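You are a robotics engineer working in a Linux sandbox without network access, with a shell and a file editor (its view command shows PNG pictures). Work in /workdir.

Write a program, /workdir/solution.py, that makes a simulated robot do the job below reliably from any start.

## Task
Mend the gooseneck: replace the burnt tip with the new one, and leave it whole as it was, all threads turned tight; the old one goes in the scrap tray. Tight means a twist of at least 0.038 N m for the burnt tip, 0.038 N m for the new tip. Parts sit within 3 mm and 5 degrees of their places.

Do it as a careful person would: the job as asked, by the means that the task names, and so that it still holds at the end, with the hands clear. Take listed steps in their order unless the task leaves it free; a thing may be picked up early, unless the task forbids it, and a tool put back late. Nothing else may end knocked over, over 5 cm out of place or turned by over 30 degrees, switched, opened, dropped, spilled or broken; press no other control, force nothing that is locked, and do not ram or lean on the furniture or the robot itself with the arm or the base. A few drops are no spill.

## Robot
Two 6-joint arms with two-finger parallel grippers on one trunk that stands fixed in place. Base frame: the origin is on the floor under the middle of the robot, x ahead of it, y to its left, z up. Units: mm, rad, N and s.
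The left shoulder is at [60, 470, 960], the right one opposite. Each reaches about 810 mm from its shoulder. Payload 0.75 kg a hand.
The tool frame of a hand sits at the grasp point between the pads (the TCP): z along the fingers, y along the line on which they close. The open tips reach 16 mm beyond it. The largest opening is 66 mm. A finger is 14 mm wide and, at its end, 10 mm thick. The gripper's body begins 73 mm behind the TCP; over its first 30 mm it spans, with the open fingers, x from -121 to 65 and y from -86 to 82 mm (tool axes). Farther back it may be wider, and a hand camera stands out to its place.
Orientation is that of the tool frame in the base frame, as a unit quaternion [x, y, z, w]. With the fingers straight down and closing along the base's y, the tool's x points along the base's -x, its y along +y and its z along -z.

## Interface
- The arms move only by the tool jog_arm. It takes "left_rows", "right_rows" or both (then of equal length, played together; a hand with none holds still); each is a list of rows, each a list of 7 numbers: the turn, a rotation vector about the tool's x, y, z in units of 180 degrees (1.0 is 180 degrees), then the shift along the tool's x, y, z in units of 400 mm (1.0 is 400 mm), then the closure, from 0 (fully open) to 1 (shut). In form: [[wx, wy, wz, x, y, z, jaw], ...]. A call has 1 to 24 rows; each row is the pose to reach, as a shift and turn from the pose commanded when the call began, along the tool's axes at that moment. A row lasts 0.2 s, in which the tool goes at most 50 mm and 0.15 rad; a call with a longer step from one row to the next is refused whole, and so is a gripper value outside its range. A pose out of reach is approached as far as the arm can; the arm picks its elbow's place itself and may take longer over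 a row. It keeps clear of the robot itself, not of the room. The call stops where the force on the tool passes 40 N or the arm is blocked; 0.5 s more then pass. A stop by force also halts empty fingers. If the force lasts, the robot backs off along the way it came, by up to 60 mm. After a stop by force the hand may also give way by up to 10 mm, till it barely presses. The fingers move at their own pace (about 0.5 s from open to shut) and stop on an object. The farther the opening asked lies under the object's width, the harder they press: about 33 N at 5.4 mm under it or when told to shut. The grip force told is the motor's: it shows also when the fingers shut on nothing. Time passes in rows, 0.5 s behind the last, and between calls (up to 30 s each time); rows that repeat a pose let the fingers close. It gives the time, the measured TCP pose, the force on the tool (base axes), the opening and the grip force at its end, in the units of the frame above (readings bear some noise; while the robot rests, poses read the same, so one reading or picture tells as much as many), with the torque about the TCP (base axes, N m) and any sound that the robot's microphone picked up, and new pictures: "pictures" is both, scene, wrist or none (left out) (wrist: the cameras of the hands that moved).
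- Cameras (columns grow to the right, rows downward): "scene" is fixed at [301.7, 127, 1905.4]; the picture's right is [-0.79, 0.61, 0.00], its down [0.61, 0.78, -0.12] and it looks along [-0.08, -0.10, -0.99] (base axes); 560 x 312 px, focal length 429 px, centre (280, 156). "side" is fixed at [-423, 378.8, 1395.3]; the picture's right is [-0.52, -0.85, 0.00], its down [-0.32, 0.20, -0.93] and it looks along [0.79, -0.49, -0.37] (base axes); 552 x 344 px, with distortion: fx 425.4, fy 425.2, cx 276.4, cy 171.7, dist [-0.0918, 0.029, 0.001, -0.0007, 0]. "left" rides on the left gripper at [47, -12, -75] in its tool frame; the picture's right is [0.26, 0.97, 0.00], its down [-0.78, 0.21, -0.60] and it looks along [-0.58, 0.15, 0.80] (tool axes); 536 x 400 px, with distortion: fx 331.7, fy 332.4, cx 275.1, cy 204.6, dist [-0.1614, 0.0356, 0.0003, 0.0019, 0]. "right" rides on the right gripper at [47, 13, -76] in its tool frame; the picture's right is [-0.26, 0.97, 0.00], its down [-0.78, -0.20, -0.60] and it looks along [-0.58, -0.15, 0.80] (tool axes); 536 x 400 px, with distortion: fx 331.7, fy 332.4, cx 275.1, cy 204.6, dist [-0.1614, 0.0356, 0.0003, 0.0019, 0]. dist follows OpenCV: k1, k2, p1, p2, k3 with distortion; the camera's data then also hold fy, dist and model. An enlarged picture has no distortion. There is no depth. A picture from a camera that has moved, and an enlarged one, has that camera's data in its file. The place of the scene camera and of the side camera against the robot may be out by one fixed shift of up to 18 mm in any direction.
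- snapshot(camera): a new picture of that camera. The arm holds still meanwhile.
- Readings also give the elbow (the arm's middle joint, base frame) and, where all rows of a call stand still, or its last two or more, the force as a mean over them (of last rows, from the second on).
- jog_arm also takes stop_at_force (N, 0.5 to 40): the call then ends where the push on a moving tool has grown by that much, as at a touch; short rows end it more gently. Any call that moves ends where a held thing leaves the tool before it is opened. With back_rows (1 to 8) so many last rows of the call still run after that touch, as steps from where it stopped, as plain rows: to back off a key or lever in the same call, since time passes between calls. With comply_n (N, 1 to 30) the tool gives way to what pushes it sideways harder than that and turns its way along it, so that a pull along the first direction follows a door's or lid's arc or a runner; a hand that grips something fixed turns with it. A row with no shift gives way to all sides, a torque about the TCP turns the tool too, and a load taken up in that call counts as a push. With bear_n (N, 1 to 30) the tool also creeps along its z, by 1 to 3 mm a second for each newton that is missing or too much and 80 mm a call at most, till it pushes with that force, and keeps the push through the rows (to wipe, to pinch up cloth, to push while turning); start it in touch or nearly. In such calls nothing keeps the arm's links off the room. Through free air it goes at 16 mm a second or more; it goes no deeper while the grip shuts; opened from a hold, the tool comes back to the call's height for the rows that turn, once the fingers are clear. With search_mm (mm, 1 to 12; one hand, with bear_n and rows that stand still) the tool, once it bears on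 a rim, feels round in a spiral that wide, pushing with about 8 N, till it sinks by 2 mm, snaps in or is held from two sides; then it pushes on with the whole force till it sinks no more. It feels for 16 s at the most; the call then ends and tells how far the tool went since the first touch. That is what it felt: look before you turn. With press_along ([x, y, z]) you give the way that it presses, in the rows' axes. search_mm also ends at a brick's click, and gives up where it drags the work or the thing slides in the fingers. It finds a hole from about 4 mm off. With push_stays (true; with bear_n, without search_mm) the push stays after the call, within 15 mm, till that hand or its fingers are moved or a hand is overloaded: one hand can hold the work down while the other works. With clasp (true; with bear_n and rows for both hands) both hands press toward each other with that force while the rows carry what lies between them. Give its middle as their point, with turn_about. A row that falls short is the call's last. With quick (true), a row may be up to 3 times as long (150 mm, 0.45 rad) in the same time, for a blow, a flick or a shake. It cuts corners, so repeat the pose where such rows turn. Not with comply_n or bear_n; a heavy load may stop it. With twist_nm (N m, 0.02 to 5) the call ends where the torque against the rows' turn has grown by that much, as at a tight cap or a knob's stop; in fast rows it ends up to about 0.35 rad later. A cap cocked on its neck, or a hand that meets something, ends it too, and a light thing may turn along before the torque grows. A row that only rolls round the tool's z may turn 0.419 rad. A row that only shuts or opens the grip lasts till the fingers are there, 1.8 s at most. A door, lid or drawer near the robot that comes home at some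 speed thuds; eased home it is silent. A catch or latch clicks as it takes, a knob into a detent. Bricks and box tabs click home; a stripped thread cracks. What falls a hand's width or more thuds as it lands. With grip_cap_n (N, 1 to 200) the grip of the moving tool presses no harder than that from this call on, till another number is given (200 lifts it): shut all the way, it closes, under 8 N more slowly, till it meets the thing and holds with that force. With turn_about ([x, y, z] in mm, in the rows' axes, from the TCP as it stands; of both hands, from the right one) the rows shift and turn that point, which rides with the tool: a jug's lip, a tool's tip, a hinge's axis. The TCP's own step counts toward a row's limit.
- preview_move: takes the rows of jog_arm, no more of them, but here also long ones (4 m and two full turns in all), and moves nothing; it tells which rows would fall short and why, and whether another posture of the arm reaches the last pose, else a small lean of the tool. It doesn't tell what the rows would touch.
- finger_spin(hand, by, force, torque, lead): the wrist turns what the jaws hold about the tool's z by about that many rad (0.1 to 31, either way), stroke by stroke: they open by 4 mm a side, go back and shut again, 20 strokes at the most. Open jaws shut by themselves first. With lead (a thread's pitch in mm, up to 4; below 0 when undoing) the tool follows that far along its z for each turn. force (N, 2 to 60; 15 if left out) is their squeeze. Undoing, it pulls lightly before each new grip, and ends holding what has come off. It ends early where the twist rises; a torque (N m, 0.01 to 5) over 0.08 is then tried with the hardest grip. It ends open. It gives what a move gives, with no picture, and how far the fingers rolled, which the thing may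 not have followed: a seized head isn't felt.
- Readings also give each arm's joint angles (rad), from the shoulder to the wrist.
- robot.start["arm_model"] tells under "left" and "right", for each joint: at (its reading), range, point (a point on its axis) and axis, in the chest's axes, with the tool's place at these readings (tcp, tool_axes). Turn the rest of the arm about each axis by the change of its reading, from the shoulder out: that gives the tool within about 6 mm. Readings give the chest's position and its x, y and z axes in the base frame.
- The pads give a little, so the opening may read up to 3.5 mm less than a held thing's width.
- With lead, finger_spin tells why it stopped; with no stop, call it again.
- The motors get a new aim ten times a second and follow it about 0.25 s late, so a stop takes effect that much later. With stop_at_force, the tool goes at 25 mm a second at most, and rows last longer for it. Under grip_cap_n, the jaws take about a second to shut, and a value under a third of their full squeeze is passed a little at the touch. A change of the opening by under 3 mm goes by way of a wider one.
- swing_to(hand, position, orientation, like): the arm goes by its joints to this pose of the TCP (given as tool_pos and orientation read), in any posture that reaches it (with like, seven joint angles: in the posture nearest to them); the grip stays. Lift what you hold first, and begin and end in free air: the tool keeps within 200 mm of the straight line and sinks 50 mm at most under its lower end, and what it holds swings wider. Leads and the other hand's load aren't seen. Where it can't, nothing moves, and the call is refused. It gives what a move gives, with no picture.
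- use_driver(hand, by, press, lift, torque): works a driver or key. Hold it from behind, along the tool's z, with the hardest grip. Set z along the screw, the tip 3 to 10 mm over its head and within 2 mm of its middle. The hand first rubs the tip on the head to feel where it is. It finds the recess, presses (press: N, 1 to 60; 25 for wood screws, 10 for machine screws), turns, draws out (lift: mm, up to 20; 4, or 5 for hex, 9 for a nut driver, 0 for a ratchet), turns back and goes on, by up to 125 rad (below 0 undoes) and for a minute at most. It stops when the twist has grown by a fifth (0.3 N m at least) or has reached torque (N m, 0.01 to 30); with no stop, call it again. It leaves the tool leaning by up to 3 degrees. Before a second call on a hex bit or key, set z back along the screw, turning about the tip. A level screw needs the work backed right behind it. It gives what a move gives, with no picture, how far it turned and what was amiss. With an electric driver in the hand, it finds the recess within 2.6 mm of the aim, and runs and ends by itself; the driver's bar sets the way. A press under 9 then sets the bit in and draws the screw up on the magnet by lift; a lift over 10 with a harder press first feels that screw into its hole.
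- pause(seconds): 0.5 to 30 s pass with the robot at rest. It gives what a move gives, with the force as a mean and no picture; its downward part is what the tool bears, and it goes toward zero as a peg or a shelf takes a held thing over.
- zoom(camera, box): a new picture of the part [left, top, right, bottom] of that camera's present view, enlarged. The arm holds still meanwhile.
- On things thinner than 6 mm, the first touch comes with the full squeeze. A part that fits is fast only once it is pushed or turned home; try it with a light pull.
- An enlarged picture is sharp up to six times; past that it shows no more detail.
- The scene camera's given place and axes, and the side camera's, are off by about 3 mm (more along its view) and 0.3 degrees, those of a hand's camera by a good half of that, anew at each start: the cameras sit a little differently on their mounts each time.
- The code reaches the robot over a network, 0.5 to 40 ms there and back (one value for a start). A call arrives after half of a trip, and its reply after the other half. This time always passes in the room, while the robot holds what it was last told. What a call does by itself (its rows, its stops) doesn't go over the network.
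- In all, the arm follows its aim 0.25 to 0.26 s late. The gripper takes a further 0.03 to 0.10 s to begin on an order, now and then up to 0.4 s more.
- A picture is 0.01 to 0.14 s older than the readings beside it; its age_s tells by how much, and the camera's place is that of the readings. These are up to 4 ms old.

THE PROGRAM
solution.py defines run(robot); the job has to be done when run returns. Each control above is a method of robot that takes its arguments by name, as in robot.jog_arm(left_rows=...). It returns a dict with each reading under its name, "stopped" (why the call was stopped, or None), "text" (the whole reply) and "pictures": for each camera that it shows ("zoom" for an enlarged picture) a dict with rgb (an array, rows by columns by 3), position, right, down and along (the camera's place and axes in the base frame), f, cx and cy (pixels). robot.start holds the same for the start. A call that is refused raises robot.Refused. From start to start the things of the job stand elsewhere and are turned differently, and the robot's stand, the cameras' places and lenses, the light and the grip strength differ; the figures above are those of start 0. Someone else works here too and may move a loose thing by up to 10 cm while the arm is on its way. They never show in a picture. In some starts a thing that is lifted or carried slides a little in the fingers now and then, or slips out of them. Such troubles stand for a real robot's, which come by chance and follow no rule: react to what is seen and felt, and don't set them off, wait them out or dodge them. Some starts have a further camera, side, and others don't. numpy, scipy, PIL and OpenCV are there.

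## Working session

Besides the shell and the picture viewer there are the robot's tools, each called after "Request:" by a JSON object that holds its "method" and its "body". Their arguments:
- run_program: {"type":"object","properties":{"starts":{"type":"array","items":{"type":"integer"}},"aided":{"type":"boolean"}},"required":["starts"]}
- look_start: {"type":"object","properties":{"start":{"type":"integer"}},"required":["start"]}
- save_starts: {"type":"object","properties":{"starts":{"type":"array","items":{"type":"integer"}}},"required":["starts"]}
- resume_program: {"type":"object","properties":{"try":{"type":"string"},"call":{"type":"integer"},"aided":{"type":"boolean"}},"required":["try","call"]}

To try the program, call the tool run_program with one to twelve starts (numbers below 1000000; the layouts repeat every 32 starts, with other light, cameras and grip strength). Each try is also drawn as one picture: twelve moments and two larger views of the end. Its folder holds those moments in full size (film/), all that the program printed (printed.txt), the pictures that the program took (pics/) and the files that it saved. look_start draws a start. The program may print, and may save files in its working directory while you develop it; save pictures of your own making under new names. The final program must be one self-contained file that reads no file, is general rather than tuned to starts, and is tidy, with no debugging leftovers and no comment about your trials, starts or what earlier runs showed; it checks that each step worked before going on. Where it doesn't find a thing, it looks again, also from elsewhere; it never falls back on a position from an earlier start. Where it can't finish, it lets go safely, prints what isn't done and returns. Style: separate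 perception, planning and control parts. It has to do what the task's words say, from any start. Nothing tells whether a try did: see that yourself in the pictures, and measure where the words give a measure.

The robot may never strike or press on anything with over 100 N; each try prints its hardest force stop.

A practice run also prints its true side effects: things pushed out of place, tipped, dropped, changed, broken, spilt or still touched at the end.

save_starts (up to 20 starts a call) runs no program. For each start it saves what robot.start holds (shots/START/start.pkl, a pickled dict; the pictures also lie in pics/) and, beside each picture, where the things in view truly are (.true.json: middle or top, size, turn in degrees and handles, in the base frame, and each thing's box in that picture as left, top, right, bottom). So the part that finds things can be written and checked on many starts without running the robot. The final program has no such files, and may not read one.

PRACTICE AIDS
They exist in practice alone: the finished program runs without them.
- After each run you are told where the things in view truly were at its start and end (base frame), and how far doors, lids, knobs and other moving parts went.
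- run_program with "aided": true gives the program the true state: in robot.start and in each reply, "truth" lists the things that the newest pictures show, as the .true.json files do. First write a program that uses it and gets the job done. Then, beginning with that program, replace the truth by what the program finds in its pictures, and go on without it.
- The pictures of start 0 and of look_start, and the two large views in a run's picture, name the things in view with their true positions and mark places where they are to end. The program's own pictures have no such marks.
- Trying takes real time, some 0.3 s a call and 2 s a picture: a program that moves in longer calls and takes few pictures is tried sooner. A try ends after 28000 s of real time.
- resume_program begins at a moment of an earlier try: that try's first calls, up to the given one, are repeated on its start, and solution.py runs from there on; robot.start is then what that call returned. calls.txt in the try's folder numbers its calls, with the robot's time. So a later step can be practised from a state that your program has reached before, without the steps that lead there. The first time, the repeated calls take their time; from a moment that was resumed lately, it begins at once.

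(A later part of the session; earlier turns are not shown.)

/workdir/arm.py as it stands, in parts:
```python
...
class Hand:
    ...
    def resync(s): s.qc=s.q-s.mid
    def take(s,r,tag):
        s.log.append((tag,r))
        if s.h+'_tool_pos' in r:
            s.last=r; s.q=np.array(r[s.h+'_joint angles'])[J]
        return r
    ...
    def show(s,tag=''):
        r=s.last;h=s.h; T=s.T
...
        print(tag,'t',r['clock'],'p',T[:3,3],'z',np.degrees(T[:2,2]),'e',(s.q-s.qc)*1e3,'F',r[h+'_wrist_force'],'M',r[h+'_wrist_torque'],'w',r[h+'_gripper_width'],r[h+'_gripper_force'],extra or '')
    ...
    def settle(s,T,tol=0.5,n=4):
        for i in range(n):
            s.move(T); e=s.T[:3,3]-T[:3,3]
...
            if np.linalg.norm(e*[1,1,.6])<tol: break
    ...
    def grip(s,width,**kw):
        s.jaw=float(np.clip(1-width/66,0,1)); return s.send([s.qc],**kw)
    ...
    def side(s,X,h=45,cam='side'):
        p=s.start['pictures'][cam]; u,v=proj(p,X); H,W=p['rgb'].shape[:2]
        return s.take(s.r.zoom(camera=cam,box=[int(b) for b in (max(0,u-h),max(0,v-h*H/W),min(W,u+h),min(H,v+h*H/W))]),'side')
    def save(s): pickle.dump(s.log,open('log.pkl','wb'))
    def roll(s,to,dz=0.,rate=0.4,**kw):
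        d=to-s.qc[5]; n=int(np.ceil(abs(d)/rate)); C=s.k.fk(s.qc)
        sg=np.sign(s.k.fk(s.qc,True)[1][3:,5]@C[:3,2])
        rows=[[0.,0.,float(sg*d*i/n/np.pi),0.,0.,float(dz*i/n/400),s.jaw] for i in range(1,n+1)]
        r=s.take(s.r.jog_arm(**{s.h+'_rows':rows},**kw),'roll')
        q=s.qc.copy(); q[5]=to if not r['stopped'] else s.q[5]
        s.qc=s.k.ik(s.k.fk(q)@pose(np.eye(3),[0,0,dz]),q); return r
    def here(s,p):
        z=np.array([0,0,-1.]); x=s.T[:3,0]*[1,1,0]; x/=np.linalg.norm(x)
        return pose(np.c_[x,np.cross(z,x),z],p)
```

```bash
cd /workdir; cat explib.py kin.py arm.py solution.py
```

```text
import numpy as np, pickle
from scipy.spatial.transform import Rotation as Rot
np.set_printoptions(precision=2,suppress=True,linewidth=200)
def pose(R,p):
    T=np.eye(4); T[:3,:3]=R; T[:3,3]=p; return T
def inv(T): return pose(T[:3,:3].T,-T[:3,:3].T@T[:3,3])
def rv(v): return Rot.from_rotvec(v).as_matrix()
def logr(R): return Rot.from_matrix(R).as_rotvec()
def down(az,tilt=0,taz=None):
    """camera looks toward azimuth az; fingers tilt toward azimuth taz"""
    R=rv([0,0,az])@np.diag([-1.,1,-1])
    if taz is None: taz=az
    return rv(tilt*np.array([np.sin(taz),-np.cos(taz),0]))@R
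def proj(p,X):
    d=np.array(X)-p['position']; z=d@p['along']
    x,y=d@p['right']/z,d@p['down']/z
    if 'dist' in p:
        r=x*x+y*y; k=1+p['dist'][0]*r+p['dist'][1]*r*r; x*=k;y*=k
    return p['cx']+p['f']*x,p['cy']+p['f']*y
class Arm:
    def __init__(s,robot,h):
        s.r=robot; s.h=h; s.log=[]; s.jaw=0.; s.upd(robot.start,'start'); s.cmd=s.T.copy()
    def upd(s,r,tag):
        s.log.append((tag,r))
        if s.h+'_tool_pos' in r:
            s.last=r
            s.T=pose(Rot.from_quat(r[s.h+'_orientation']).as_matrix(),r[s.h+'_tool_pos'])
        return r
    def show(s,tag=''):
        r=s.last;h=s.h
        print(tag,'t',r['clock'],'pos',s.T[:3,3],'err',s.T[:3,3]-s.cmd[:3,3],np.degrees(logr(s.T[:3,:3]@s.cmd[:3,:3].T)),'F',r[h+'_wrist_force'],'M',r[h+'_wrist_torque'],'w',r[h+'_gripper_width'],r[h+'_gripper_force'],r['stopped'] or '',r.get('sound',''))
    def swing(s,T):
        r=s.r.swing_to(hand=s.h,position=list(T[:3,3]),orientation=list(Rot.from_matrix(T[:3,:3]).as_quat()))
        s.cmd=T.copy(); return s.upd(r,'swing')
    def to(s,T,step=30,hold=0,jaw=None,**kw):
        if jaw is not None: s.jaw=jaw
        D=inv(s.cmd)@T; w=logr(D[:3,:3]); t=D[:3,3]
        n=int(max(1,np.ceil(np.linalg.norm(t)/step),np.ceil(np.linalg.norm(w)/.14)))
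        rows=[[*(w*k/n/np.pi),*(t*k/n/400),s.jaw] for k in range(1,n+1)]
        rows+=[rows[-1]]*hold
        r=s.r.jog_arm(**{s.h+'_rows':[[float(x) for x in q] for q in rows]},**kw)
        s.cmd=T.copy(); return s.upd(r,'jog')
    def by(s,d,**kw):
        T=s.cmd.copy(); T[:3,3]+=d; return s.to(T,**kw)
    def snap(s,cam=None):
        return s.upd(s.r.snapshot(camera=cam or s.h),'snap')
    def zoom(s,box,cam=None):
        return s.upd(s.r.zoom(camera=cam or s.h,box=[int(b) for b in box]),'zoom')
    def zoom_at(s,cam,X,h):
        p=s.r.start['pictures'][cam]; u,v=proj(p,X); H,W=p['rgb'].shape[:2]
        return s.zoom([max(0,u-h),max(0,v-h*H/W),min(W,u+h),min(H,v+h*H/W)],cam)
    def save(s):
        pickle.dump(s.log,open('log.pkl','wb'))
import numpy as np
from explib import pose,inv,rv,logr
J=[0,1,3,4,5,6]
class Kin:
    def __init__(s,start,h):
        m=start['arm_model'][h]; C=pose(np.array(start['chest axes']).T,start['chest position'])
        s.q0=np.array(m['at'])[J]; s.rng=np.array(m['range'])[J]
        s.pt=np.array(m['point'])[J]@C[:3,:3].T+C[:3,3]; ax=np.array(m['axis'])[J]@C[:3,:3].T; s.ax=ax/np.linalg.norm(ax,axis=1)[:,None]
        from scipy.spatial.transform import Rotation as Rot
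        s.T0=C@pose(Rot.from_matrix(np.array(m['tool_axes']).T).as_matrix(),m['tcp'])
    def fk(s,q,jac=False):
        A=np.eye(4); ax=[];pt=[]
        for i in range(6):
            ax.append(A[:3,:3]@s.ax[i]); pt.append(A[:3,:3]@s.pt[i]+A[:3,3])
            R=rv(s.ax[i]*(q[i]-s.q0[i])); A=A@pose(R,s.pt[i]-R@s.pt[i])
        T=A@s.T0
        if jac:
            ax=np.array(ax); return T,np.r_[np.cross(ax,T[:3,3]-np.array(pt)).T,ax.T]
        return T
    def ik(s,T,q):
        q=np.array(q,float)
        for _ in range(30):
            F,Jm=s.fk(q,True); e=np.r_[T[:3,3]-F[:3,3],logr(T[:3,:3]@F[:3,:3].T)]
            d=np.linalg.lstsq(Jm,e,rcond=1e-7)[0]; q+=d/max(1,abs(d).max()/0.3)
            if abs(d).max()<1e-7: break
        return q
if __name__=='__main__':
    import pickle
    from explib import *
    log=pickle.load(open('runs/004_start5/log.pkl','rb'))
    k=Kin(log[0][1],'right')
    cmd=pose(down(0.5),[350,-100,1057.]); moves=[[0,0,0]]*4
    for d in ([1,0,0],[0,1,0],[0,0,1]):
        for sg in (1,-1): moves+=[np.array(d)*sg]*7
    np.set_printoptions(precision=1)
    for m,(tag,r) in zip(moves,[l for l in log if l[0] in('swing','jog')]):
        cmd[:3,3]+=m
        q=np.array(r['right_joint angles'])[J]
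        T=pose(Rot.from_quat(r['right_orientation']).as_matrix(),r['right_tool_pos'])
        qr=k.ik(T,q); qc=k.ik(cmd,q)
        print(m,(qr-q)*1e3,'cmd',qc*1e3,'err',(qr-qc)*1e3)
import numpy as np, pickle, time
from explib import *
from kin import Kin,J
from grid import View,localize
from grid2 import refine
np.set_printoptions(precision=1,suppress=True,linewidth=220)
class Hand:
    def __init__(s,robot,h,start=None):
        s.r=robot; s.h=h; s.log=[]; s.start=start or robot.start; s.k=Kin(s.start,h); s.jaw=0.
        s.delta=np.zeros(6); s.mid=np.array([0,15,10,0,-1,0])*1e-3; s.half=np.array([2.7,11,9.5,1.5,3.5,3.3])*1e-3
        s.take(robot.start,'start'); s.resync()
        p=s.start['pictures'][h]
        import fing
        s.X=fing.calib([View(p)],fing.nominal(h),66.)[0]; print('X',s.X[:3,3])
    def resync(s): s.qc=s.q-s.mid
    def take(s,r,tag):
        s.log.append((tag,r))
        if s.h+'_tool_pos' in r:
            s.last=r; s.q=np.array(r[s.h+'_joint angles'])[J]
        return r
    @property
    def T(s): return s.k.fk(s.q+s.delta)
    def show(s,tag=''):
        r=s.last;h=s.h; T=s.T
        extra={k:v for k,v in r.items() if not k.startswith(('left_','right_','chest')) and k not in('text','pictures','clock','truth','arm_model') and v is not None and 'allow' not in k}
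        print(tag,'t',r['clock'],'p',T[:3,3],'z',np.degrees(T[:2,2]),'e',(s.q-s.qc)*1e3,'F',r[h+'_wrist_force'],'M',r[h+'_wrist_torque'],'w',r[h+'_gripper_width'],r[h+'_gripper_force'],extra or '')
    def send(s,qs,**kw):
        for i in range(0,len(qs),24):
            C=inv(s.k.fk(s.qc)); rows=[]
            for q in qs[i:i+24]:
                D=C@s.k.fk(q); rows.append([float(x) for x in (*(logr(D[:3,:3])/np.pi),*(D[:3,3]/400),s.jaw)])
            r=s.take(s.r.jog_arm(**{s.h+'_rows':rows},**kw),'jog'); s.qc=np.array(q)
            if r['stopped'] or 'bear_n' in kw: s.resync(); break
        return r
    def move(s,T,step=25,relax=True,**kw):
        A=s.T; w=logr(T[:3,:3]@A[:3,:3].T); d=T[:3,3]-A[:3,3]
        n=int(max(1,np.ceil(np.linalg.norm(d)/step),np.ceil(np.linalg.norm(w)/.11)))
        q=s.q+s.delta; play=q.copy(); sg=np.zeros(6); qs=[]
        for i in range(1,n+1):
            q=s.k.ik(pose(rv(w*i/n)@A[:3,:3],A[:3,3]+d*i/n),q)
            mv=abs(q-play)>0.8e-3; sg=np.where(mv,np.sign(q-play),sg); play=np.where(mv,q,play)
            qs.append(q-s.delta-s.mid+sg*s.half)
        if relax: qs+=[qs[-1],qs[-1],q-s.delta-s.mid]
        r=s.send(qs,**kw)
        if not r['stopped'] and not kw:
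            e=s.q+s.delta-q; s.mid+=0.6*np.clip(e,-.01,.01)*(sg!=0)
        return r
    def settle(s,T,tol=0.5,n=4):
        for i in range(n):
            s.move(T); e=s.T[:3,3]-T[:3,3]
            if 0: print('   settle',e,(s.q+s.delta-s.k.ik(T,s.q))*1e3,'mid',s.mid*1e3)
            if np.linalg.norm(e*[1,1,.6])<tol: break
    def look(s,search=False):
        r=s.take(s.r.snapshot(camera=s.h),'snap'); v=View(r['pictures'][s.h],s.T@s.X)
        P=v.T.copy()
        o=refine(v,850,np.zeros(2),its=(4,2.5,1.5,1,1),reach=2)
        if o is None or o['mad']>0.17 or o['n']<50:
            print('search',o and (o['n'],o['mad'])); v.T=P.copy(); localize(v,850,np.zeros(2)); o=refine(v,850,np.zeros(2))
        if o is None or np.linalg.norm(v.T[:3,3]-P[:3,3])>22: print('look failed',v.T[:3,3]-P[:3,3]); v.T=P; s.view=v; return v
        s.delta=s.k.ik(v.T@inv(s.X),s.q+s.delta)-s.q; s.view=v
        r['T']=v.T; r['q']=s.q
        print('  look n',o['n'],'mad %.2f'%o['mad'],'shift',v.T[:3,3]-P[:3,3],np.degrees(logr(v.T[:3,:3]@P[:3,:3].T)),'tcp',s.T[:3,3],'delta',s.delta*1e3)
        return v
    def servo(s,T,tol=0.6,n=3):
        for i in range(n):
            s.settle(T,tol*.8,3); s.look()
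            if np.linalg.norm((s.T[:3,3]-T[:3,3])*[1,1,.6])<tol: break
    def grip(s,width,**kw):
        s.jaw=float(np.clip(1-width/66,0,1)); return s.send([s.qc],**kw)
    def zoom(s,X,h):
        v=s.view; u,w=v.project(X,s.T@s.X); u=np.clip(u,h,v.w-h); w=np.clip(w,h*.75,v.h-h*.75)
        r=s.take(s.r.zoom(camera=s.h,box=[int(u-h),int(w-h*.75),int(u+h),int(w+h*.75)]),'zoom'); r['T']=s.T@s.X; r['width']=s.last[s.h+'_gripper_width']; return r
    def side(s,X,h=45,cam='side'):
        p=s.start['pictures'][cam]; u,v=proj(p,X); H,W=p['rgb'].shape[:2]
        return s.take(s.r.zoom(camera=cam,box=[int(b) for b in (max(0,u-h),max(0,v-h*H/W),min(W,u+h),min(H,v+h*H/W))]),'side')
    def save(s): pickle.dump(s.log,open('log.pkl','wb'))
    def roll(s,to,dz=0.,rate=0.4,**kw):
        d=to-s.qc[5]; n=int(np.ceil(abs(d)/rate)); C=s.k.fk(s.qc)
        sg=np.sign(s.k.fk(s.qc,True)[1][3:,5]@C[:3,2])
        rows=[[0.,0.,float(sg*d*i/n/np.pi),0.,0.,float(dz*i/n/400),s.jaw] for i in range(1,n+1)]
        r=s.take(s.r.jog_arm(**{s.h+'_rows':rows},**kw),'roll')
        q=s.qc.copy(); q[5]=to if not r['stopped'] else s.q[5]
        s.qc=s.k.ik(s.k.fk(q)@pose(np.eye(3),[0,0,dz]),q); return r
    def here(s,p):
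        z=np.array([0,0,-1.]); x=s.T[:3,0]*[1,1,0]; x/=np.linalg.norm(x)
        return pose(np.c_[x,np.cross(z,x),z],p)
import sys; sys.path.insert(0,'/workdir')
from arm import *
def run(robot):
    st=pickle.load(open('/workdir/shots/5/start.pkl','rb'))
    a=Hand(robot,'right',st); a.delta=np.array([-14.7,14.8,-27.8,2.8,49.2,-1.1])*1e-3; a.mid=np.array([0.9,21.5,12.9,-0.4,-3.1,-1.6])*1e-3; a.jaw=1.; a.resync()
    try: go(a)
    finally: a.save()
def go(a):
    n=np.array([350,-100,0.]); R=down(0.6)
    a.roll(-2.9); a.settle(a.here(n+[0,0,1008]),n=2); a.show('above'); a.side(n+[0,0,980],18)
    for z in (1005,1003,1001,999):
        a.move(a.here(n+[0,0,z]),relax=False); a.show('down %d'%z)
    a.side(n+[0,0,980],18)
    for k in range(7):
        for to in (-1.45,0,1.45,2.9):
            r=a.roll(to,0.25,rate=.25,twist_nm=0.06); a.show('turn %.2f'%a.q[5])
            if r['stopped']: break
        a.side(n+[0,0,980],18)
        if r['stopped']: print(r['text'].split('chest axes')[-1]); break
        z=a.T[2,3]; a.grip(20); a.roll(-2.9); a.settle(a.here(n+[0,0,z]),n=1); a.grip(0); a.show('regrip')
```

```bash
cd /workdir; cat grid.py grid2.py fing.py mont.py
```

```text
import numpy as np, cv2
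from scipy.spatial.transform import Rotation as Rot
from scipy.optimize import least_squares
from scipy import ndimage
from explib import pose,inv,rv,logr
PITCH=50.
class View:
    def __init__(s,pic,T=None):
        s.rgb=np.ascontiguousarray(pic['rgb']); s.h,s.w=s.rgb.shape[:2]
        s.fx=pic['f']; s.fy=pic.get('fy',pic['f']); s.cx=pic['cx']; s.cy=pic['cy']
        s.dist=np.array(pic.get('dist',np.zeros(5)),float)
        R=Rot.from_matrix(np.c_[pic['right'],pic['down'],pic['along']]).as_matrix()
        s.read=pose(R,pic['position']); s.T=s.read.copy() if T is None else T
    def pix(s,P):
        z=np.maximum(P[...,2],1e-3); x=P[...,0]/z; y=P[...,1]/z
        r=np.minimum(x*x+y*y,2.0); k1,k2,p1,p2,_=s.dist; k=1+k1*r+k2*r*r
        u=x*k+2*p1*x*y+p2*(r+2*x*x); v=y*k+p1*(r+2*y*y)+2*p2*x*y
        return np.stack([s.cx+s.fx*u-OFF,s.cy+s.fy*v-OFF],-1)
    def project(s,X,T=None):
        T=s.T if T is None else T
        return s.pix((np.asarray(X,float)-T[:3,3])@T[:3,:3])
    def rays(s,uv):
        K=np.array([[s.fx,0,s.cx-OFF],[0,s.fy,s.cy-OFF],[0,0,1]])
        n=cv2.undistortPointsIter(np.asarray(uv,float).reshape(-1,1,2),K,s.dist,None,None,(3,30,1e-9)).reshape(-1,2)
        return np.c_[n,np.ones(len(n))]
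    def on_plane(s,uv,z):
        d=s.rays(uv)@s.T[:3,:3].T
        return s.T[:3,3]+d*((z-s.T[2,3])/d[:,2])[:,None]
    def plan(s,img,z,lo,hi,res):
        xs=np.arange(lo[0],hi[0],res); ys=np.arange(lo[1],hi[1],res)
        X=np.stack([*np.meshgrid(xs,ys),np.full((len(ys),len(xs)),z)],-1)
        uv=s.project(X).astype(np.float32)
        ok=(uv[...,0]>1)&(uv[...,0]<s.w-2)&(uv[...,1]>1)&(uv[...,1]<s.h-2)
        return cv2.remap(img,uv[...,0],uv[...,1],cv2.INTER_CUBIC,borderMode=cv2.BORDER_REPLICATE),ok
OFF=0.5
RING=8.6
def ring_kernels(res,r0):
    n=int(r0/res+4); y,x=np.mgrid[-n:n+1,-n:n+1]*res; r=np.hypot(x,y)+1e-6
    w=np.exp(-.5*((r-r0)/0.7)**2); w/=w.sum()
    return (w*(x*x-y*y)/r**2).astype(np.float32),(w*2*x*y/r**2).astype(np.float32),w.astype(np.float32)
def find_holes(v,z,res=1.0,r0=RING,dbg=False):
    H=v.T[2,3]-z
    g=np.log(cv2.cvtColor(v.rgb,cv2.COLOR_RGB2GRAY).astype(np.float32)+12)
    border=np.array([[x,y] for x in np.linspace(0,v.w,7) for y in np.linspace(0,v.h,7)])
    d=v.rays(border)@v.T[:3,:3].T; d[:,2]=np.minimum(d[:,2],-np.hypot(d[:,0],d[:,1])/1.6)
    P=v.T[:2,3]+d[:,:2]*(H/-d[:,2])[:,None]; lo,hi=P.min(0),P.max(0)
    o,ok=v.plan(g,z,lo,hi,res)
    o=cv2.GaussianBlur(o,(0,0),0.6/res)
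    gx=cv2.Sobel(o,cv2.CV_32F,1,0)/8/res; gy=cv2.Sobel(o,cv2.CV_32F,0,1)/8/res
    m=gx*gx+gy*gy+0.06**2
    c=(gx*gx-gy*gy)/m; s2=2*gx*gy/m
    kc,ks,kw=ring_kernels(res,r0)
    S=cv2.filter2D(c,-1,kc)+cv2.filter2D(s2,-1,ks)
    S*=cv2.erode(ok.astype(np.uint8),np.ones((int(16/res),)*2,np.uint8))
    pk=(S==cv2.dilate(S,np.ones((int(20/res),)*2,np.uint8)))&(S>0.22)
    ys,xs=np.nonzero(pk[1:-1,1:-1]); ys+=1; xs+=1
    dx=.5*(S[ys,xs-1]-S[ys,xs+1])/(S[ys,xs-1]-2*S[ys,xs]+S[ys,xs+1]-1e-9)
    dy=.5*(S[ys-1,xs]-S[ys+1,xs])/(S[ys-1,xs]-2*S[ys,xs]+S[ys+1,xs]-1e-9)
    X=np.c_[lo[0]+(xs+dx)*res,lo[1]+(ys+dy)*res,np.full(len(xs),z)]
    keep=np.hypot(*(X[:,:2]-v.T[:2,3]).T)<1.6*H
    if dbg: return o,S
    return X[keep],S[ys,xs][keep]
def lattice_search(v,X,w,z,span=8):
    d=X-v.T[:3,3]; H=v.T[2,3]-z
    t=np.radians(np.arange(-span,span+.1,1.0))
    tilts=Rot.from_rotvec([[a,b,0] for a in t for b in t]).as_matrix()
    D=np.einsum('kij,nj->kni',tilts,d); p=(D[...,0]+1j*D[...,1])/-D[...,2]
    best=(-1,)
    for yaw in np.radians(np.arange(-span,span+.1,1.5)):
        for dz in np.arange(-20,21,5.):
            q=p*np.exp(1j*yaw)*(H+dz)*2*np.pi/PITCH
            a=np.exp(1j*q.real)@w; b=np.exp(1j*q.imag)@w
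            sc=abs(a)+abs(b); k=sc.argmax()
            if sc[k]>best[0]: best=(sc[k],k,yaw,dz,np.angle([a[k],b[k]])*PITCH/2/np.pi)
    sc,k,yaw,dz,ph=best
    return rv([0,0,yaw])@tilts[k]@v.T[:3,:3],dz,ph,sc/2/w.sum()
def localize(v,z,origin):
    X,w=find_holes(v,z)
    if len(X)<6: return None
    uv=v.project(X)
    R,dz,ph,sc=lattice_search(v,X,w,z)
    p=v.T[:3,3]+[0,0,dz]
    p[:2]+=(origin-ph-p[:2]+PITCH/2)%PITCH-PITCH/2
    v.T=pose(R,p)
    for it,gate in enumerate((7,3,2)):
        if it:
            X,w=find_holes(v,z); uv=v.project(X)
        X=v.on_plane(uv,z)
        G=X.copy(); G[:,:2]=np.round((X[:,:2]-origin)/PITCH)*PITCH+origin
        m=np.linalg.norm(G-X,axis=1)<gate
        if m.sum()<6: return None
        T0=v.T
        f=lambda x:pose(rv(x[:3]/300)@T0[:3,:3],T0[:3,3]+x[3:])
        r=least_squares(lambda x:((v.project(G[m],f(x))-uv[m])*w[m,None]).ravel(),np.zeros(6),loss='soft_l1',f_scale=0.15)
        v.T=f(r.x)
    e=v.project(G[m])-uv[m]
    return dict(n=m.sum(),N=len(m),rms=np.sqrt((e**2).mean()),sc=sc,G=G[m],uv=uv[m],w=w[m])
if __name__=='__main__':
    import pickle,time,mont
    np.set_printoptions(precision=2,suppress=True,linewidth=200)
    log=pickle.load(open('runs/004_start5/log.pkl','rb'))
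    ims=[]
    for tag,r in log:
        if 'right' in r.get('pictures',{}):
            v=View(r['pictures']['right']); t=time.time()
            o=localize(v,850,np.array([0,0.]))
            print(o and (o['n'],o['N'],round(o['rms'],2),round(o['sc'],2),o['w'].mean()),v.T[:3,3]-v.read[:3,3],np.degrees(logr(v.T[:3,:3]@v.read[:3,:3].T)),v.read[:3,3],round(time.time()-t,2))
            im=cv2.resize(v.rgb[...,::-1],None,fx=1.5,fy=1.5,interpolation=cv2.INTER_CUBIC)
            for p in o['uv']: cv2.circle(im,tuple(((p+.5)*1.5).astype(int)),2,(0,255,0),-1)
            p=v.project([350,-100,1007]); cv2.circle(im,tuple(((p+.5)*1.5).astype(int)),2,(0,0,255),-1)
            ims.append(im)
    mont.mont([ims[1],ims[-1]],'v/a.png',2)
from grid import *
def sample(img,uv):
    uv=uv.astype(np.float32); sh=uv.shape[:-1]; uv=uv.reshape(-1,sh[-1],2)
    return ndimage.map_coordinates(img,[uv[...,1],uv[...,0]],order=1,mode='nearest').reshape(sh)
def refine(v,z,origin,r0=8.6,reach=1.5,its=(2.5,1.5,1.0,1.0),dz=0.5):
    g=cv2.cvtColor(v.rgb,cv2.COLOR_RGB2GRAY).astype(np.float32)
    g=cv2.GaussianBlur(cv2.resize(g,None,fx=3,fy=3,interpolation=cv2.INTER_CUBIC),(0,0),1.0)
    H=v.T[2,3]-z; c=np.round((v.T[:2,3]-origin)/PITCH)
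    k=np.arange(-12,13); G=(np.stack(np.meshgrid(k,k),-1).reshape(-1,2)+c)*PITCH+origin
    d=G-v.T[:2,3]; G=np.c_[G,np.full(len(G),z-dz)]
    uv=v.project(G); dep=(G-v.T[:3,3])@v.T[:3,2]
    m=(np.hypot(*d.T)<reach*H)&(dep>50)&(uv>8).all(1)&(uv<[v.w-8,v.h-8]).all(1)
    G=G[m]; d=d[m]
    a=np.arctan2(d[:,1],d[:,0])[:,None]+np.radians(np.arange(-75,76,15))
    N=np.stack([np.cos(a),np.sin(a),0*a],-1).reshape(-1,3)
    X=np.repeat(G,a.shape[1],0)+r0*N; Tn=np.cross([0,0,1],N)
    for span in its:
        p=v.project(X); t=v.project(X+Tn*.1)-p; n=np.c_[t[:,1],-t[:,0]]; n/=np.linalg.norm(n,axis=1)[:,None]
        s=np.arange(-span-2,span+2.01,0.25)
        I=sample(g,(p[:,None]+s[None,:,None]*n[:,None])*3+1)
        C=I[:,8:-8]; st=(C-np.maximum(I[:,:-16],I[:,16:]))/(C+20)
        pk=(C>=I[:,7:-9])&(C>I[:,9:-7]); st=np.where(pk,st,0); j=st.argmax(1); i=np.arange(len(j)); w=st[i,j]
        l,c0,r=I[i,j+7],I[i,j+8],I[i,j+9]; off=s[j+8]+.125*(l-r)/np.minimum(l-2*c0+r,-1e-6)
        m=w>0.15
        if m.sum()<30: return None
        q=(p+off[:,None]*n)[m]; nn=n[m]; Xm=X[m]; ww=np.minimum(w[m],.5)*2
        T0=v.T; f=lambda x:pose(rv(x[:3]/300)@T0[:3,:3],T0[:3,3]+x[3:])
        r=least_squares(lambda x:((v.project(Xm,f(x))-q)*nn).sum(1)*ww,np.zeros(6),loss='cauchy',f_scale=0.2*span)
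        v.T=f(r.x)
    e=r.fun/ww
    return dict(n=m.sum(),mad=np.median(abs(e)),q=q,e=e)
if __name__=='__main__':
    import pickle,time,mont
    np.set_printoptions(precision=2,suppress=True,linewidth=200)
    log=pickle.load(open('runs/004_start5/log.pkl','rb'))
    ims=[]
    for tag,r in log:
        if 'right' in r.get('pictures',{}):
            v=View(r['pictures']['right']); t=time.time()
            localize(v,850,np.array([0,0.])); o=refine(v,850,np.zeros(2))
            print(o['n'],round(o['mad'],2),v.T[:3,3]-v.read[:3,3],np.degrees(logr(v.T[:3,:3]@v.read[:3,:3].T)),v.read[:3,3],round(time.time()-t,2))
            im=cv2.resize(v.rgb[...,::-1],None,fx=1.5,fy=1.5,interpolation=cv2.INTER_CUBIC)
            for p,e in zip(o['q'],o['e']): cv2.circle(im,tuple(((p+.5)*1.5).astype(int)),0,(0,255,0) if abs(e)<.4 else (0,0,255),-1)
            p=v.project([350,-100,1007]); cv2.circle(im,tuple(((p+.5)*1.5).astype(int)),2,(0,0,255),-1)
            ims.append(im)
    mont.mont([ims[1],ims[-1]],'v/a.png',2)
from grid import *
from grid2 import sample
import pickle
MOUNT={'right':1,'left':-1}
def nominal(h):
    s=MOUNT[h]
    z=np.array([-47,-12.5*s,65.3]); z=np.array([-0.5774,-0.1535*s,0.8019]); z/=np.linalg.norm(z)
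    x=np.cross([0,0,1.],-z); x/=np.linalg.norm(x)
    return pose(np.c_[x,np.cross(z,x),z],[47.1,12.4*s,-75.7])
A=np.array([5.92,-0.09,16.0]);B=np.array([-3.82,-0.27,15.53]);C=np.array([6.0,1.36,16.02]);D=np.array([-0.46,1.77,-1.54])
for _p in (A,B,C,D): _p+=[2.55,0,-0.2]
ko=np.array([.182,.484,-1]);ki=np.array([.184,.113,-1]);kf=np.array([-.409,.113,-1])
EDGES=[(C,C+28*ko),(A,A+34*ki),(A,B),(B,B+40*kf),(D,D+20*ki),(D,D+24*kf)]
def finger_edges(w,edges=EDGES):
    P=[];Tn=[];id=[]
    for sg in (-1,1):
        for k,(a,b) in enumerate(edges):
            n=int(np.linalg.norm(b-a)); t=(np.arange(n)+.5)/n
            p=a+t[:,None]*(b-a)+[0,w/2,0]; P.append(p*[1,sg,1]); Tn.append(np.tile((b-a)*[1,sg,1]/np.linalg.norm(b-a),(n,1))); id+=[k+6*(sg>0)]*n
    return np.concatenate(P),np.concatenate(Tn),np.array(id)
class Edges:
    def __init__(s,v,blur=0.8):
        g=np.sqrt(v.rgb.astype(np.float32)+4)*16
        g=cv2.GaussianBlur(g,(0,0),blur)
        s.g=np.concatenate([cv2.Sobel(g,cv2.CV_32F,1,0),cv2.Sobel(g,cv2.CV_32F,0,1)],-1)/8; s.w,s.h=v.w,v.h
    def across(s,uv,n):
        sh=uv.shape[:-1]; uv=uv.reshape(-1,2); ok=(uv>1).all(1)&(uv<[s.w-2,s.h-2]).all(1)
        uv=np.clip(uv,0,[s.w-1.01,s.h-1.01]); i=uv.astype(int); f=(uv-i).astype(np.float32); x,y=i.T; fx,fy=f[:,:1],f[:,1:]
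        g=(s.g[y,x]*(1-fx)+s.g[y,x+1]*fx)*(1-fy)+(s.g[y+1,x]*(1-fx)+s.g[y+1,x+1]*fx)*fy
        g=(g*ok[:,None]).reshape(*sh,6); n=np.broadcast_to(n,(*sh,2))
        a=g[...,:3]*n[...,:1]+g[...,3:]*n[...,1:]; b=g[...,:3]*n[...,1:]-g[...,3:]*n[...,:1]
        return np.maximum(np.sqrt((a*a).mean(-1))-np.sqrt((b*b).mean(-1)),0)
def normals(v,P,Tn,T):
    p=v.project(P,T); t=v.project(P+Tn*.05,T)-p; n=np.stack([t[...,1],-t[...,0]],-1); return p,n/np.linalg.norm(n,axis=-1,keepdims=True)
def snap(E,p,n,span):
    s=np.arange(-span,span+.01,.5); G=E.across(p[:,None]+s[None,:,None]*n[:,None],n[:,None])
    pk=(G[:,1:-1]>=G[:,:-2])&(G[:,1:-1]>G[:,2:]); sc=np.where(pk,G[:,1:-1],0); sc=sc/(sc+2)*np.exp(-.5*(s[1:-1]/span)**2)
    j=sc.argmax(1)+1; i=np.arange(len(j)); l,c,r=G[i,j-1],G[i,j],G[i,j+1]
    return s[j]+.25*(l-r)/np.minimum(l-2*c+r,-1e-6),np.where(sc.max(1)>0,c/(c+2),0)
def calib(views,X,w,edges=EDGES):
    P,Tn,id=finger_edges(w,edges); Es=[Edges(v) for v in views]; v=views[0]
    p,n=normals(v,P,Tn,X)
    Jp=np.stack([((v.project(P,X@pose(np.eye(3),e))-p)*n).sum(1) for e in np.eye(3)],1)
    s=np.arange(-40,40.01,.5); G=sum(g/(g+3) for g in (E.across(p[:,None]+s[None,:,None]*n[:,None],n[:,None]) for E in Es))/len(Es)
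    k=np.arange(-6,6.01,.25); c=np.stack(np.meshgrid(k,k,np.arange(-6,6.01,.5)),-1).reshape(-1,3)
    sub=slice(None,None,2)
    idx=np.clip(np.rint((c@Jp[sub].T+40)*2).astype(int),0,len(s)-1)
    sc=G[sub][np.arange(idx.shape[1]),idx].mean(1); X=X@pose(np.eye(3),c[sc.argmax()])
    for span in (3,2,2):
        p,n=normals(v,P,Tn,X); S=[snap(E,p,n,span) for E in Es]; X0=X
        f=lambda x:X0@pose(rv([0,0,x[3]/50]),x[:3])
        r=least_squares(lambda x:np.r_[np.concatenate([(((v.project(P,f(x))-p)*n).sum(1)-o)*ww for o,ww in S]),x[3]*3],np.zeros(4),loss='cauchy',f_scale=.4); X=f(r.x)
    return X,sc.max(),S[0],id,p,n
if __name__=='__main__':
    np.set_printoptions(precision=2,suppress=True,linewidth=200); import mont
    out={'left':[],'right':[]}; ims=[]; R=[]
    for i in range(32):
        s=pickle.load(open(f'shots/{i}/start.pkl','rb'))
        for h in out:
            v=View(s['pictures'][h]); Xg=inv(pose(Rot.from_quat(s[h+'_orientation']).as_matrix(),s[h+'_tool_pos']))@v.read
            X,sc,(o,w),id,p,n=calib([v],nominal(h),66.)
            out[h].append(np.r_[X[:3,3],Xg[:3,3],np.degrees(logr(Xg[:3,:3]@nominal(h)[:3,:3].T)),np.degrees(logr(X[:3,:3]@nominal(h)[:3,:3].T))[2],sc,np.median(abs(o[w>.4]))])
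            R.append([np.median(o[(id==k)&(w>.4)]) if ((id==k)&(w>.4)).any() else np.nan for k in range(12)])
            if i in(0,6,11):
                im=cv2.resize(v.rgb[...,::-1],None,fx=1,fy=1).copy()
                for q in p: cv2.circle(im,tuple(np.rint(q).astype(int)),0,(0,255,0),-1)
                ims.append(im)
    for h in out: o=np.array(out[h]); print(h); print(o[:10]); print('mean',o.mean(0),'\nstd',o.std(0),'min sc',o[:,-2].min())
    print(np.nanmedian(np.array(R)[0::2],0),np.nanmedian(np.array(R)[1::2],0))
    mont.mont(ims,'v/a.png',3)
import sys,cv2,numpy as np
def mont(files,out,cols=2,scale=1.0,labels=None):
    ims=[cv2.imread(f) if isinstance(f,str) else f for f in files]
    ims=[cv2.resize(i,None,fx=scale,fy=scale,interpolation=cv2.INTER_CUBIC if scale>1 else cv2.INTER_AREA) for i in ims]
    h=max(i.shape[0] for i in ims); w=max(i.shape[1] for i in ims)
    rows=(len(ims)+cols-1)//cols
    M=np.zeros((rows*h,cols*w,3),np.uint8)
    for k,i in enumerate(ims):
        r,c=divmod(k,cols); M[r*h:r*h+i.shape[0],c*w:c*w+i.shape[1]]=i
        l=labels[k] if labels else (files[k][-28:] if isinstance(files[k],str) else str(k))
        cv2.putText(M,l,(c*w+3,r*h+14),0,0.45,(0,255,255),1)
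    cv2.imwrite(out,M)
if __name__=='__main__':
    mont(sys.argv[4:],sys.argv[1],int(sys.argv[2]),float(sys.argv[3]))
```

View /workdir/start0/pics/000_scene.png

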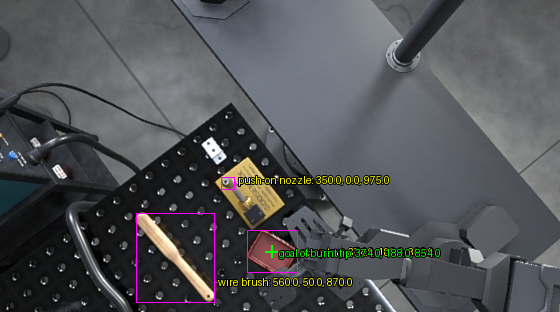

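```bash
cd /workdir; cat runs/011_start5/calls.txt | cut -c1-200 | tail -50; cat runs/011_start5/printed.txt | cut -c1-220; cat shots/5/pics/*scene*.true.json | head -c 3000
```

```text
157 180.9 s jog_arm
158 182.3 s jog_arm
159 182.3 s snapshot
160 182.7 s zoom
161 183.7 s jog_arm
162 184.4 s jog_arm
163 186.9 s jog_arm
164 189.7 s jog_arm
165 189.7 s snapshot
166 191.1 s jog_arm
167 192.4 s jog_arm
168 193.7 s jog_arm
169 196.6 s jog_arm
170 197.9 s jog_arm
171 199.2 s jog_arm
172 199.2 s zoom
173 200.0 s jog_arm
174 200.7 s jog_arm
175 201.4 s jog_arm
176 202.2 s jog_arm
177 202.2 s zoom
178 203.9 s jog_arm
179 205.6 s jog_arm
180 207.3 s jog_arm
181 209.2 s jog_arm
182 209.2 s zoom
183 210.9 s jog_arm
184 214.5 s jog_arm
185 215.8 s jog_arm
186 216.7 s jog_arm
187 218.4 s jog_arm
188 220.2 s jog_arm
189 221.9 s jog_arm
190 223.6 s jog_arm
191 223.6 s zoom
192 224.6 s jog_arm
193 228.2 s jog_arm
194 229.5 s jog_arm
195 230.4 s jog_arm
196 232.1 s jog_arm
197 233.9 s jog_arm
198 235.6 s jog_arm
199 237.3 s jog_arm
200 237.3 s zoom
201 238.2 s jog_arm
202 241.9 s jog_arm
203 243.2 s jog_arm
204 244.1 s jog_arm
205 244.9 s jog_arm
206 245.0 s zoom
X [ 48.8  13.4 -75.2]
above t 199.2 p [ 350.  -101.2 1009.9] z [ 0.1 -0. ] e [ 0.2 14.3 19.5 -2.5 -1.5 -0.3] F [-2.9, -3.6, -2.1] M [0.2, -0.1, 0.01] w 8.6 33.5 
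down 1005 t 200.0 p [ 349.8 -100.  1005.5] z [0.2 0. ] e [ 2.2  3.3 10.8 -4.  -0.2  1.5] F [0.8, 0.8, 2.5] M [-0.14, 0.16, 0.01] w 8.6 33.0 
down 1003 t 200.7 p [ 349.6 -100.2 1003.7] z [ 0.1 -0. ] e [ 4.9  1.9 11.2 -5.2  0.8  3.9] F [1.3, 1.7, 10.1] M [-0.2, 0.21, 0.04] w 8.6 32.4 
down 1001 t 201.4 p [ 349.9 -100.3 1003.8] z [0.1 0.2] e [ 3.7 -1.7  8.4 -3.4  3.7  4.7] F [0.0, -0.4, 12.9] M [-0.27, 0.15, -0.02] w 8.6 33.7 
down 999 t 202.2 p [ 349.7 -100.6 1001.3] z [-0.1  0. ] e [ 0.6 -2.7  5.9  0.2  9.  -0.9] F [-1.2, -1.1, 13.1] M [-0.22, 0.21, 0.0] w 8.7 33.0 
turn -1.45 t 203.9 p [ 349.4  -99.9 1000.7] z [0.1 0.1] e [ 2.6 -2.8  7.2 -0.8  5.8 -4. ] F [-4.0, -5.0, 9.4] M [-0.2, 0.0, 0.02] w 8.7 33.1 
turn -0.00 t 205.6 p [ 350.5 -100.  1000.7] z [0.2 0.3] e [ 0.6 -2.9  6.5 -0.8  3.6 -2. ] F [-1.4, -1.0, 8.4] M [-0.17, 0.18, 0.02] w 8.7 32.6 
turn 1.45 t 207.3 p [ 351.1 -100.7  999.8] z [0.1 0.1] e [-1.4 -0.9  5.9 -0.8  5.3 -5. ] F [-2.4, -4.8, 9.0] M [-0.01, -0.09, 0.01] w 8.7 32.8 
turn 2.90 t 209.2 p [ 349.8 -100.8  999.5] z [ 0. -0.] e [ 0.6 -3.   9.2 -0.8  6.1 -3. ] F [-2.2, -2.0, 13.8] M [-0.15, 0.21, 0.02] w 8.7 33.2 
regrip t 216.7 p [352.7 -98.6 996.2] z [-0. -0.] e [-1.4 20.8 10.  -1.8 -1.3 -2.7] F [4.9, 4.5, 2.6] M [0.06, 0.27, -0.02] w 8.7 33.0 
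turn -1.46 t 218.4 p [ 352.3 -102.   995.7] z [-0.3 -0.6] e [-3.4 18.7 14.3 -5.8  8.5 -6. ] F [-1.5, -3.4, 4.9] M [0.2, -0.07, 0.02] w 8.8 32.7 
turn -0.01 t 220.2 p [ 348.6 -101.7  995.9] z [-0.5 -0.8] e [ 2.6 15.6 17.6 -3.8 14.2 -9. ] F [-1.6, -2.5, 7.3] M [-0.21, 0.2, 0.06] w 8.8 32.7 
turn 1.45 t 221.9 p [348.  -99.  995.3] z [-0.5 -0.2] e [ 3.6 15.5 18.9  4.2  4.  -5. ] F [-0.3, 0.8, 1.1] M [0.11, 0.26, 0.0] w 8.8 32.7 
turn 2.90 t 223.6 p [351.  -98.3 995.3] z [-0.   0.2] e [ 0.6 15.4 18.2  1.2 -7.2 -4. ] F [0.9, 0.6, 0.2] M [0.03, 0.05, 0.0] w 8.8 33.0 
regrip t 230.4 p [350.5 -99.6 992.9] z [-0.2 -0.1] e [ 0.6 20.9 12.1 -2.  -0.  -0.8] F [1.8, 2.0, 0.0] M [-0.04, 0.08, -0.01] w 8.7 32.5 
turn -1.46 t 232.1 p [ 350.9 -101.   992.3] z [-0.3 -0.3] e [ -1.4  20.8  13.5  -3.    2.8 -11. ] F [-1.8, -2.9, -0.4] M [0.19, -0.31, 0.02] w 8.7 33.0 
turn -0.01 t 233.9 p [ 349.5 -101.1  992.1] z [-0.3 -0.3] e [  0.6  18.7  16.8  -2.    3.5 -10. ] F [3.0, 2.7, 6.0] M [-0.25, 0.19, 0.01] w 8.8 33.0 
turn 1.44 t 235.6 p [ 349.1 -100.1  992.1] z [-0.4 -0.1] e [ 0.6 18.6 16.1  2.   1.3 -7. ] F [0.0, 1.1, -0.3] M [-0.03, 0.12, 0.02] w 8.8 33.6 
turn 2.89 t 237.3 p [350.5 -99.6 992.1] z [-0.  0.] e [  0.6  18.5  15.5  -2.   -3.9 -10. ] F [3.3, 4.5, 1.4] M [-0.11, 0.08, -0.01] w 8.6 32.8 
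regrip t 244.1 p [ 349.4 -101.   990.4] z [-0.2 -0.1] e [ 0.6 17.3 20.2 -2.  -2.6  2.1] F [-2.0, -2.0, -0.8] M [0.3, -0.11, -0.03] w 13.3 33.3 
turn -2.83 t 244.9 p [ 349.1 -101.3  990.4] z [-0.2 -0.2] e [ 0.6 17.2 19.6 -2.   0.2 -0. ] F [-2.0, -0.6, -0.4] M [0.16, -0.1, -0.48] w 13.4 32.9 {'stopped': 'stopped in row 2 (right hand): the torque grew by the amount
: [[1.0, 0.0, 0.0], [0.0, 1.0, 0.0], [0.0, 0.0, 1.0]]
stopped in row 2 (right hand): the torque grew by the amount asked; the commanded pose is now the measured one
{"time_s": 0.0, "things": [{"name": "new tip", "centre": [439.0, -168.0, 868.0], "size": [10.0, 10.0, 36.0], "yaw": -96.0, "tilt": 0, "foot_top_z": [850.0, 886.0]}, {"name": "push-on nozzle", "centre": [350.0, -100.0, 975.0], "size": [24.0, 24.0, 65.0], "yaw": -90.0, "tilt": 0, "foot_top_z": [942.0, 1007.0], "box": [240, 140, 253, 154]}, {"name": "burnt tip", "centre": [350.0, -100.0, 986.0], "size": [10.0, 10.0, 36.0], "yaw": -90.0, "tilt": 0, "foot_top_z": [968.0, 1004.0]}, {"name": "scrap", "top": [416.0, 105.0, 854.0], "size": [94.0, 69.0], "yaw": -99.0}, {"name": "scrap tray", "centre": [416.0, 105.0, 862.0], "size": [100.0, 75.0, 24.0], "yaw": -99.0, "tilt": 0, "foot_top_z": [850.0, 874.0], "box": [267, 210, 308, 265]}, {"name": "wire brush", "centre": [560.0, -50.0, 870.0], "size": [266.0, 30.0, 40.0], "yaw": -85.0, "tilt": 0, "foot_top_z": [850.0, 890.0], "handles": [[553.0, 26.0, 883.0]], "box": [149, 190, 244, 277]}, {"name": "steel test strip", "centre": [575.0, 200.0, 853.0], "size": [120.0, 50.0, 6.0], "yaw": -95.0, "tilt": 0, "foot_top_z": [850.0, 856.0], "box": [245, 289, 280, 312]}]}
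```

```bash
cd /workdir; cat > solution.py <<'EOF'
import sys; sys.path.insert(0,'/workdir')
from arm import *
def run(robot):
    st=pickle.load(open('/workdir/shots/5/start.pkl','rb'))
    a=Hand(robot,'right',st); a.delta=np.array([-14.7,14.8,-27.8,2.8,49.2,-1.1])*1e-3; a.mid=np.array([0.9,21.5,12.9,-0.4,-3.1,-1.6])*1e-3; a.jaw=1-20/66; a.resync()
    try: go(a)
    finally: a.save()
def go(a):
    n=np.array([350,-100,0.])
    for k in range(4):
        a.grip(20); a.roll(-2.9); a.settle(a.here(n+[0,0,997]),n=2); a.grip(0); a.show('regrip')
        for to in (-1.45,0,1.45,2.9):
            r=a.roll(to,0.25,rate=.2,twist_nm=0.06); a.show('turn %.2f'%a.q[5])
            if r['stopped']: break
        if r['stopped']: print(r['text'].split('chest axes')[-1]); break
    a.side(n+[0,0,980],18)
    a.take(a.r.pause(seconds=1),'p'); a.show('pause')
    for k in range(25):
        if a.qc[5]>2.95: break
        r=a.roll(a.qc[5]+0.03); a.show('inch %.3f'%a.q[5])
    print(r['text'])
    a.side(n+[0,0,980],18)
EOF
```

```text
(no output)
```

Request:
{"method": "resume_program", "body": {"try": "011_start5", "call": 201}}

```text
start 5: the program ran to its end; ended at 289 s after 42 calls; force stops 0; side effects: tn tip is still touched; picture: runs/012_start5/film.png
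truly, at the start (base frame, mm): new tip middle [439.0, -168.0, 868.0], turned -96.0 degrees; push-on nozzle middle [350.0, -100.0, 975.0], turned -90.0 degrees; burnt tip middle [350.0, -100.0, 986.0], turned -90.0 degrees; scrap top [416.0, 105.0, 854.0], turned -99.0 degrees; scrap tray middle [416.0, 105.0, 862.0], turned -99.0 degrees; wire brush middle [560.0, -50.0, 870.0], turned -85.0 degrees; steel test strip middle [575.0, 200.0, 853.0], turned -95.0 degrees
truly, at the end (base frame, mm): new tip middle [350.0, -100.0, 986.0], turned -7.0 degrees; push-on nozzle middle [476.0, -74.0, 882.0], turned -90.0 degrees; burnt tip middle [394.0, 93.0, 859.0], turned 143.0 degrees; scrap top [416.0, 105.0, 854.0], turned -99.0 degrees; wire brush middle [560.0, -50.0, 870.0], turned -85.0 degrees; scrap tray middle [416.0, 105.0, 862.0], turned -99.0 degrees; steel test strip middle [575.0, 200.0, 853.0], turned -95.0 degrees; torch trigger middle [739.0, 65.0, 903.0], slid to -0.0 (shut 0.0, open 3.0)
truly, parts that move: torch trigger slides from 0 (shut) to 3 (open) mm: -0 at the start, -0 to -0 on the way, -0 at the end
.7   0.7 -21. ] F [-2.4, -4.5, -0.3] M [0.23, 0.07, 0.1] w 9.0 33.2 
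inch 2.644 t 281.9 p [ 350.  -100.6  996.2] z [ 0. -0.] e [  1.8  19.8  12.2   0.7   0.7 -25. ] F [2.6, 4.2, 5.1] M [-0.19, 0.35, 0.11] w 9.0 32.3 
inch 2.676 t 282.6 p [ 350.1 -100.1  996.2] z [0.  0.1] e [  1.8  19.8  12.2   1.7  -1.3 -23. ] F [0.1, -1.4, 0.1] M [0.07, -0.02, 0.09] w 8.8 32.9 
inch 2.709 t 283.3 p [ 350.2 -100.2  996.2] z [0.1 0.1] e [  1.8  19.8  12.2   0.7  -1.3 -20. ] F [3.7, 4.0, 4.1] M [-0.17, 0.33, 0.06] w 8.8 33.0 
inch 2.738 t 284.0 p [ 350.2 -100.2  996.2] z [0.1 0.1] e [  1.8  19.8  12.2   0.7  -1.3 -21. ] F [-0.4, -1.3, 0.4] M [0.15, 0.11, 0.1] w 8.8 33.1 
inch 2.773 t 284.7 p [ 350.2 -100.2  996.2] z [0.1 0.1] e [  1.8  19.8  12.2   0.7  -1.3 -16. ] F [2.1, 1.7, 2.9] M [-0.1, 0.36, 0.05] w 8.7 32.4 
inch 2.803 t 285.5 p [ 350.1 -100.1  996.2] z [0.  0.1] e [  1.8  19.8  12.2   1.7  -1.3 -16. ] F [-1.6, -1.4, 0.1] M [0.09, -0.08, 0.0] w 8.6 32.4 
inch 2.831 t 286.2 p [ 350.2 -100.2  996.2] z [0.1 0.1] e [  1.8  19.8  12.2   0.7  -1.3 -18. ] F [2.9, 4.1, 5.6] M [-0.15, 0.2, 0.07] w 9.2 32.8 
inch 2.859 t 286.9 p [349.4 -99.7 997.2] z [0.1 0.2] e [  3.8  17.8  12.2   0.7  -1.3 -20. ] F [-1.3, -1.5, 0.1] M [0.22, -0.02, 0.06] w 8.6 32.8 
inch 2.882 t 287.7 p [ 350.1 -100.1  996.2] z [0.  0.1] e [  1.8  19.8  12.2   1.7  -1.3 -27. ] F [0.0, 1.2, -0.7] M [-0.06, 0.08, 0.11] w 8.6 32.8 
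inch 2.911 t 288.4 p [ 350.  -100.2  997.2] z [0.1 0.2] e [  1.8  17.8  12.2   1.7  -1.3 -28. ] F [-0.8, -2.3, 0.2] M [0.1, -0.12, 0.12] w 8.6 32.7 
inch 2.941 t 289.2 p [ 350.  -100.6  996.2] z [ 0. -0.] e [  1.8  19.8  12.2   0.7   0.7 -28. ] F [0.0, -2.8, 0.5] M [0.2, -0.02, 0.13] w 8.6 32.7 
clock: 289.2
left_tool_pos: [274.2, 89.8, 1153.7]
left_orientation: [0.003, 1.0, 0.006, -0.006]
left_wrist_force: [0.2, -0.2, 0.4]
left_wrist_torque: [-0.01, -0.01, 0.01]
left_gripper_width: 65.9
left_gripper_force: 0.1
left_joint angles: [1.056, 0.417, 0.0, 0.656, 0.007, 2.086, 1.052]
left_elbow: [148.9, 316.6, 1208.9]
right_tool_pos: [346.8, -94.3, 995.6]
right_orientation: [0.847, 0.532, 0.018, -0.005]
right_wrist_force: [0.0, -2.8, 0.5]
right_wrist_torque: [0.2, -0.02, 0.13]
right_gripper_width: 8.6
right_gripper_force: 32.7
right_joint angles: [0.92, 0.379, 0.0, 1.265, -0.003, 1.461, 2.941]
right_elbow: [161.1, -336.5, 1216.7]
right joints allow a turn about the tool's z of: [0.0, -5.934]
chest position: [-0.0, 0.1, 959.8]
chest axes: [[1.0, 0.0, 0.0], [0.0, 1.0, 0.0], [0.0, 0.0, 1.0]]
```

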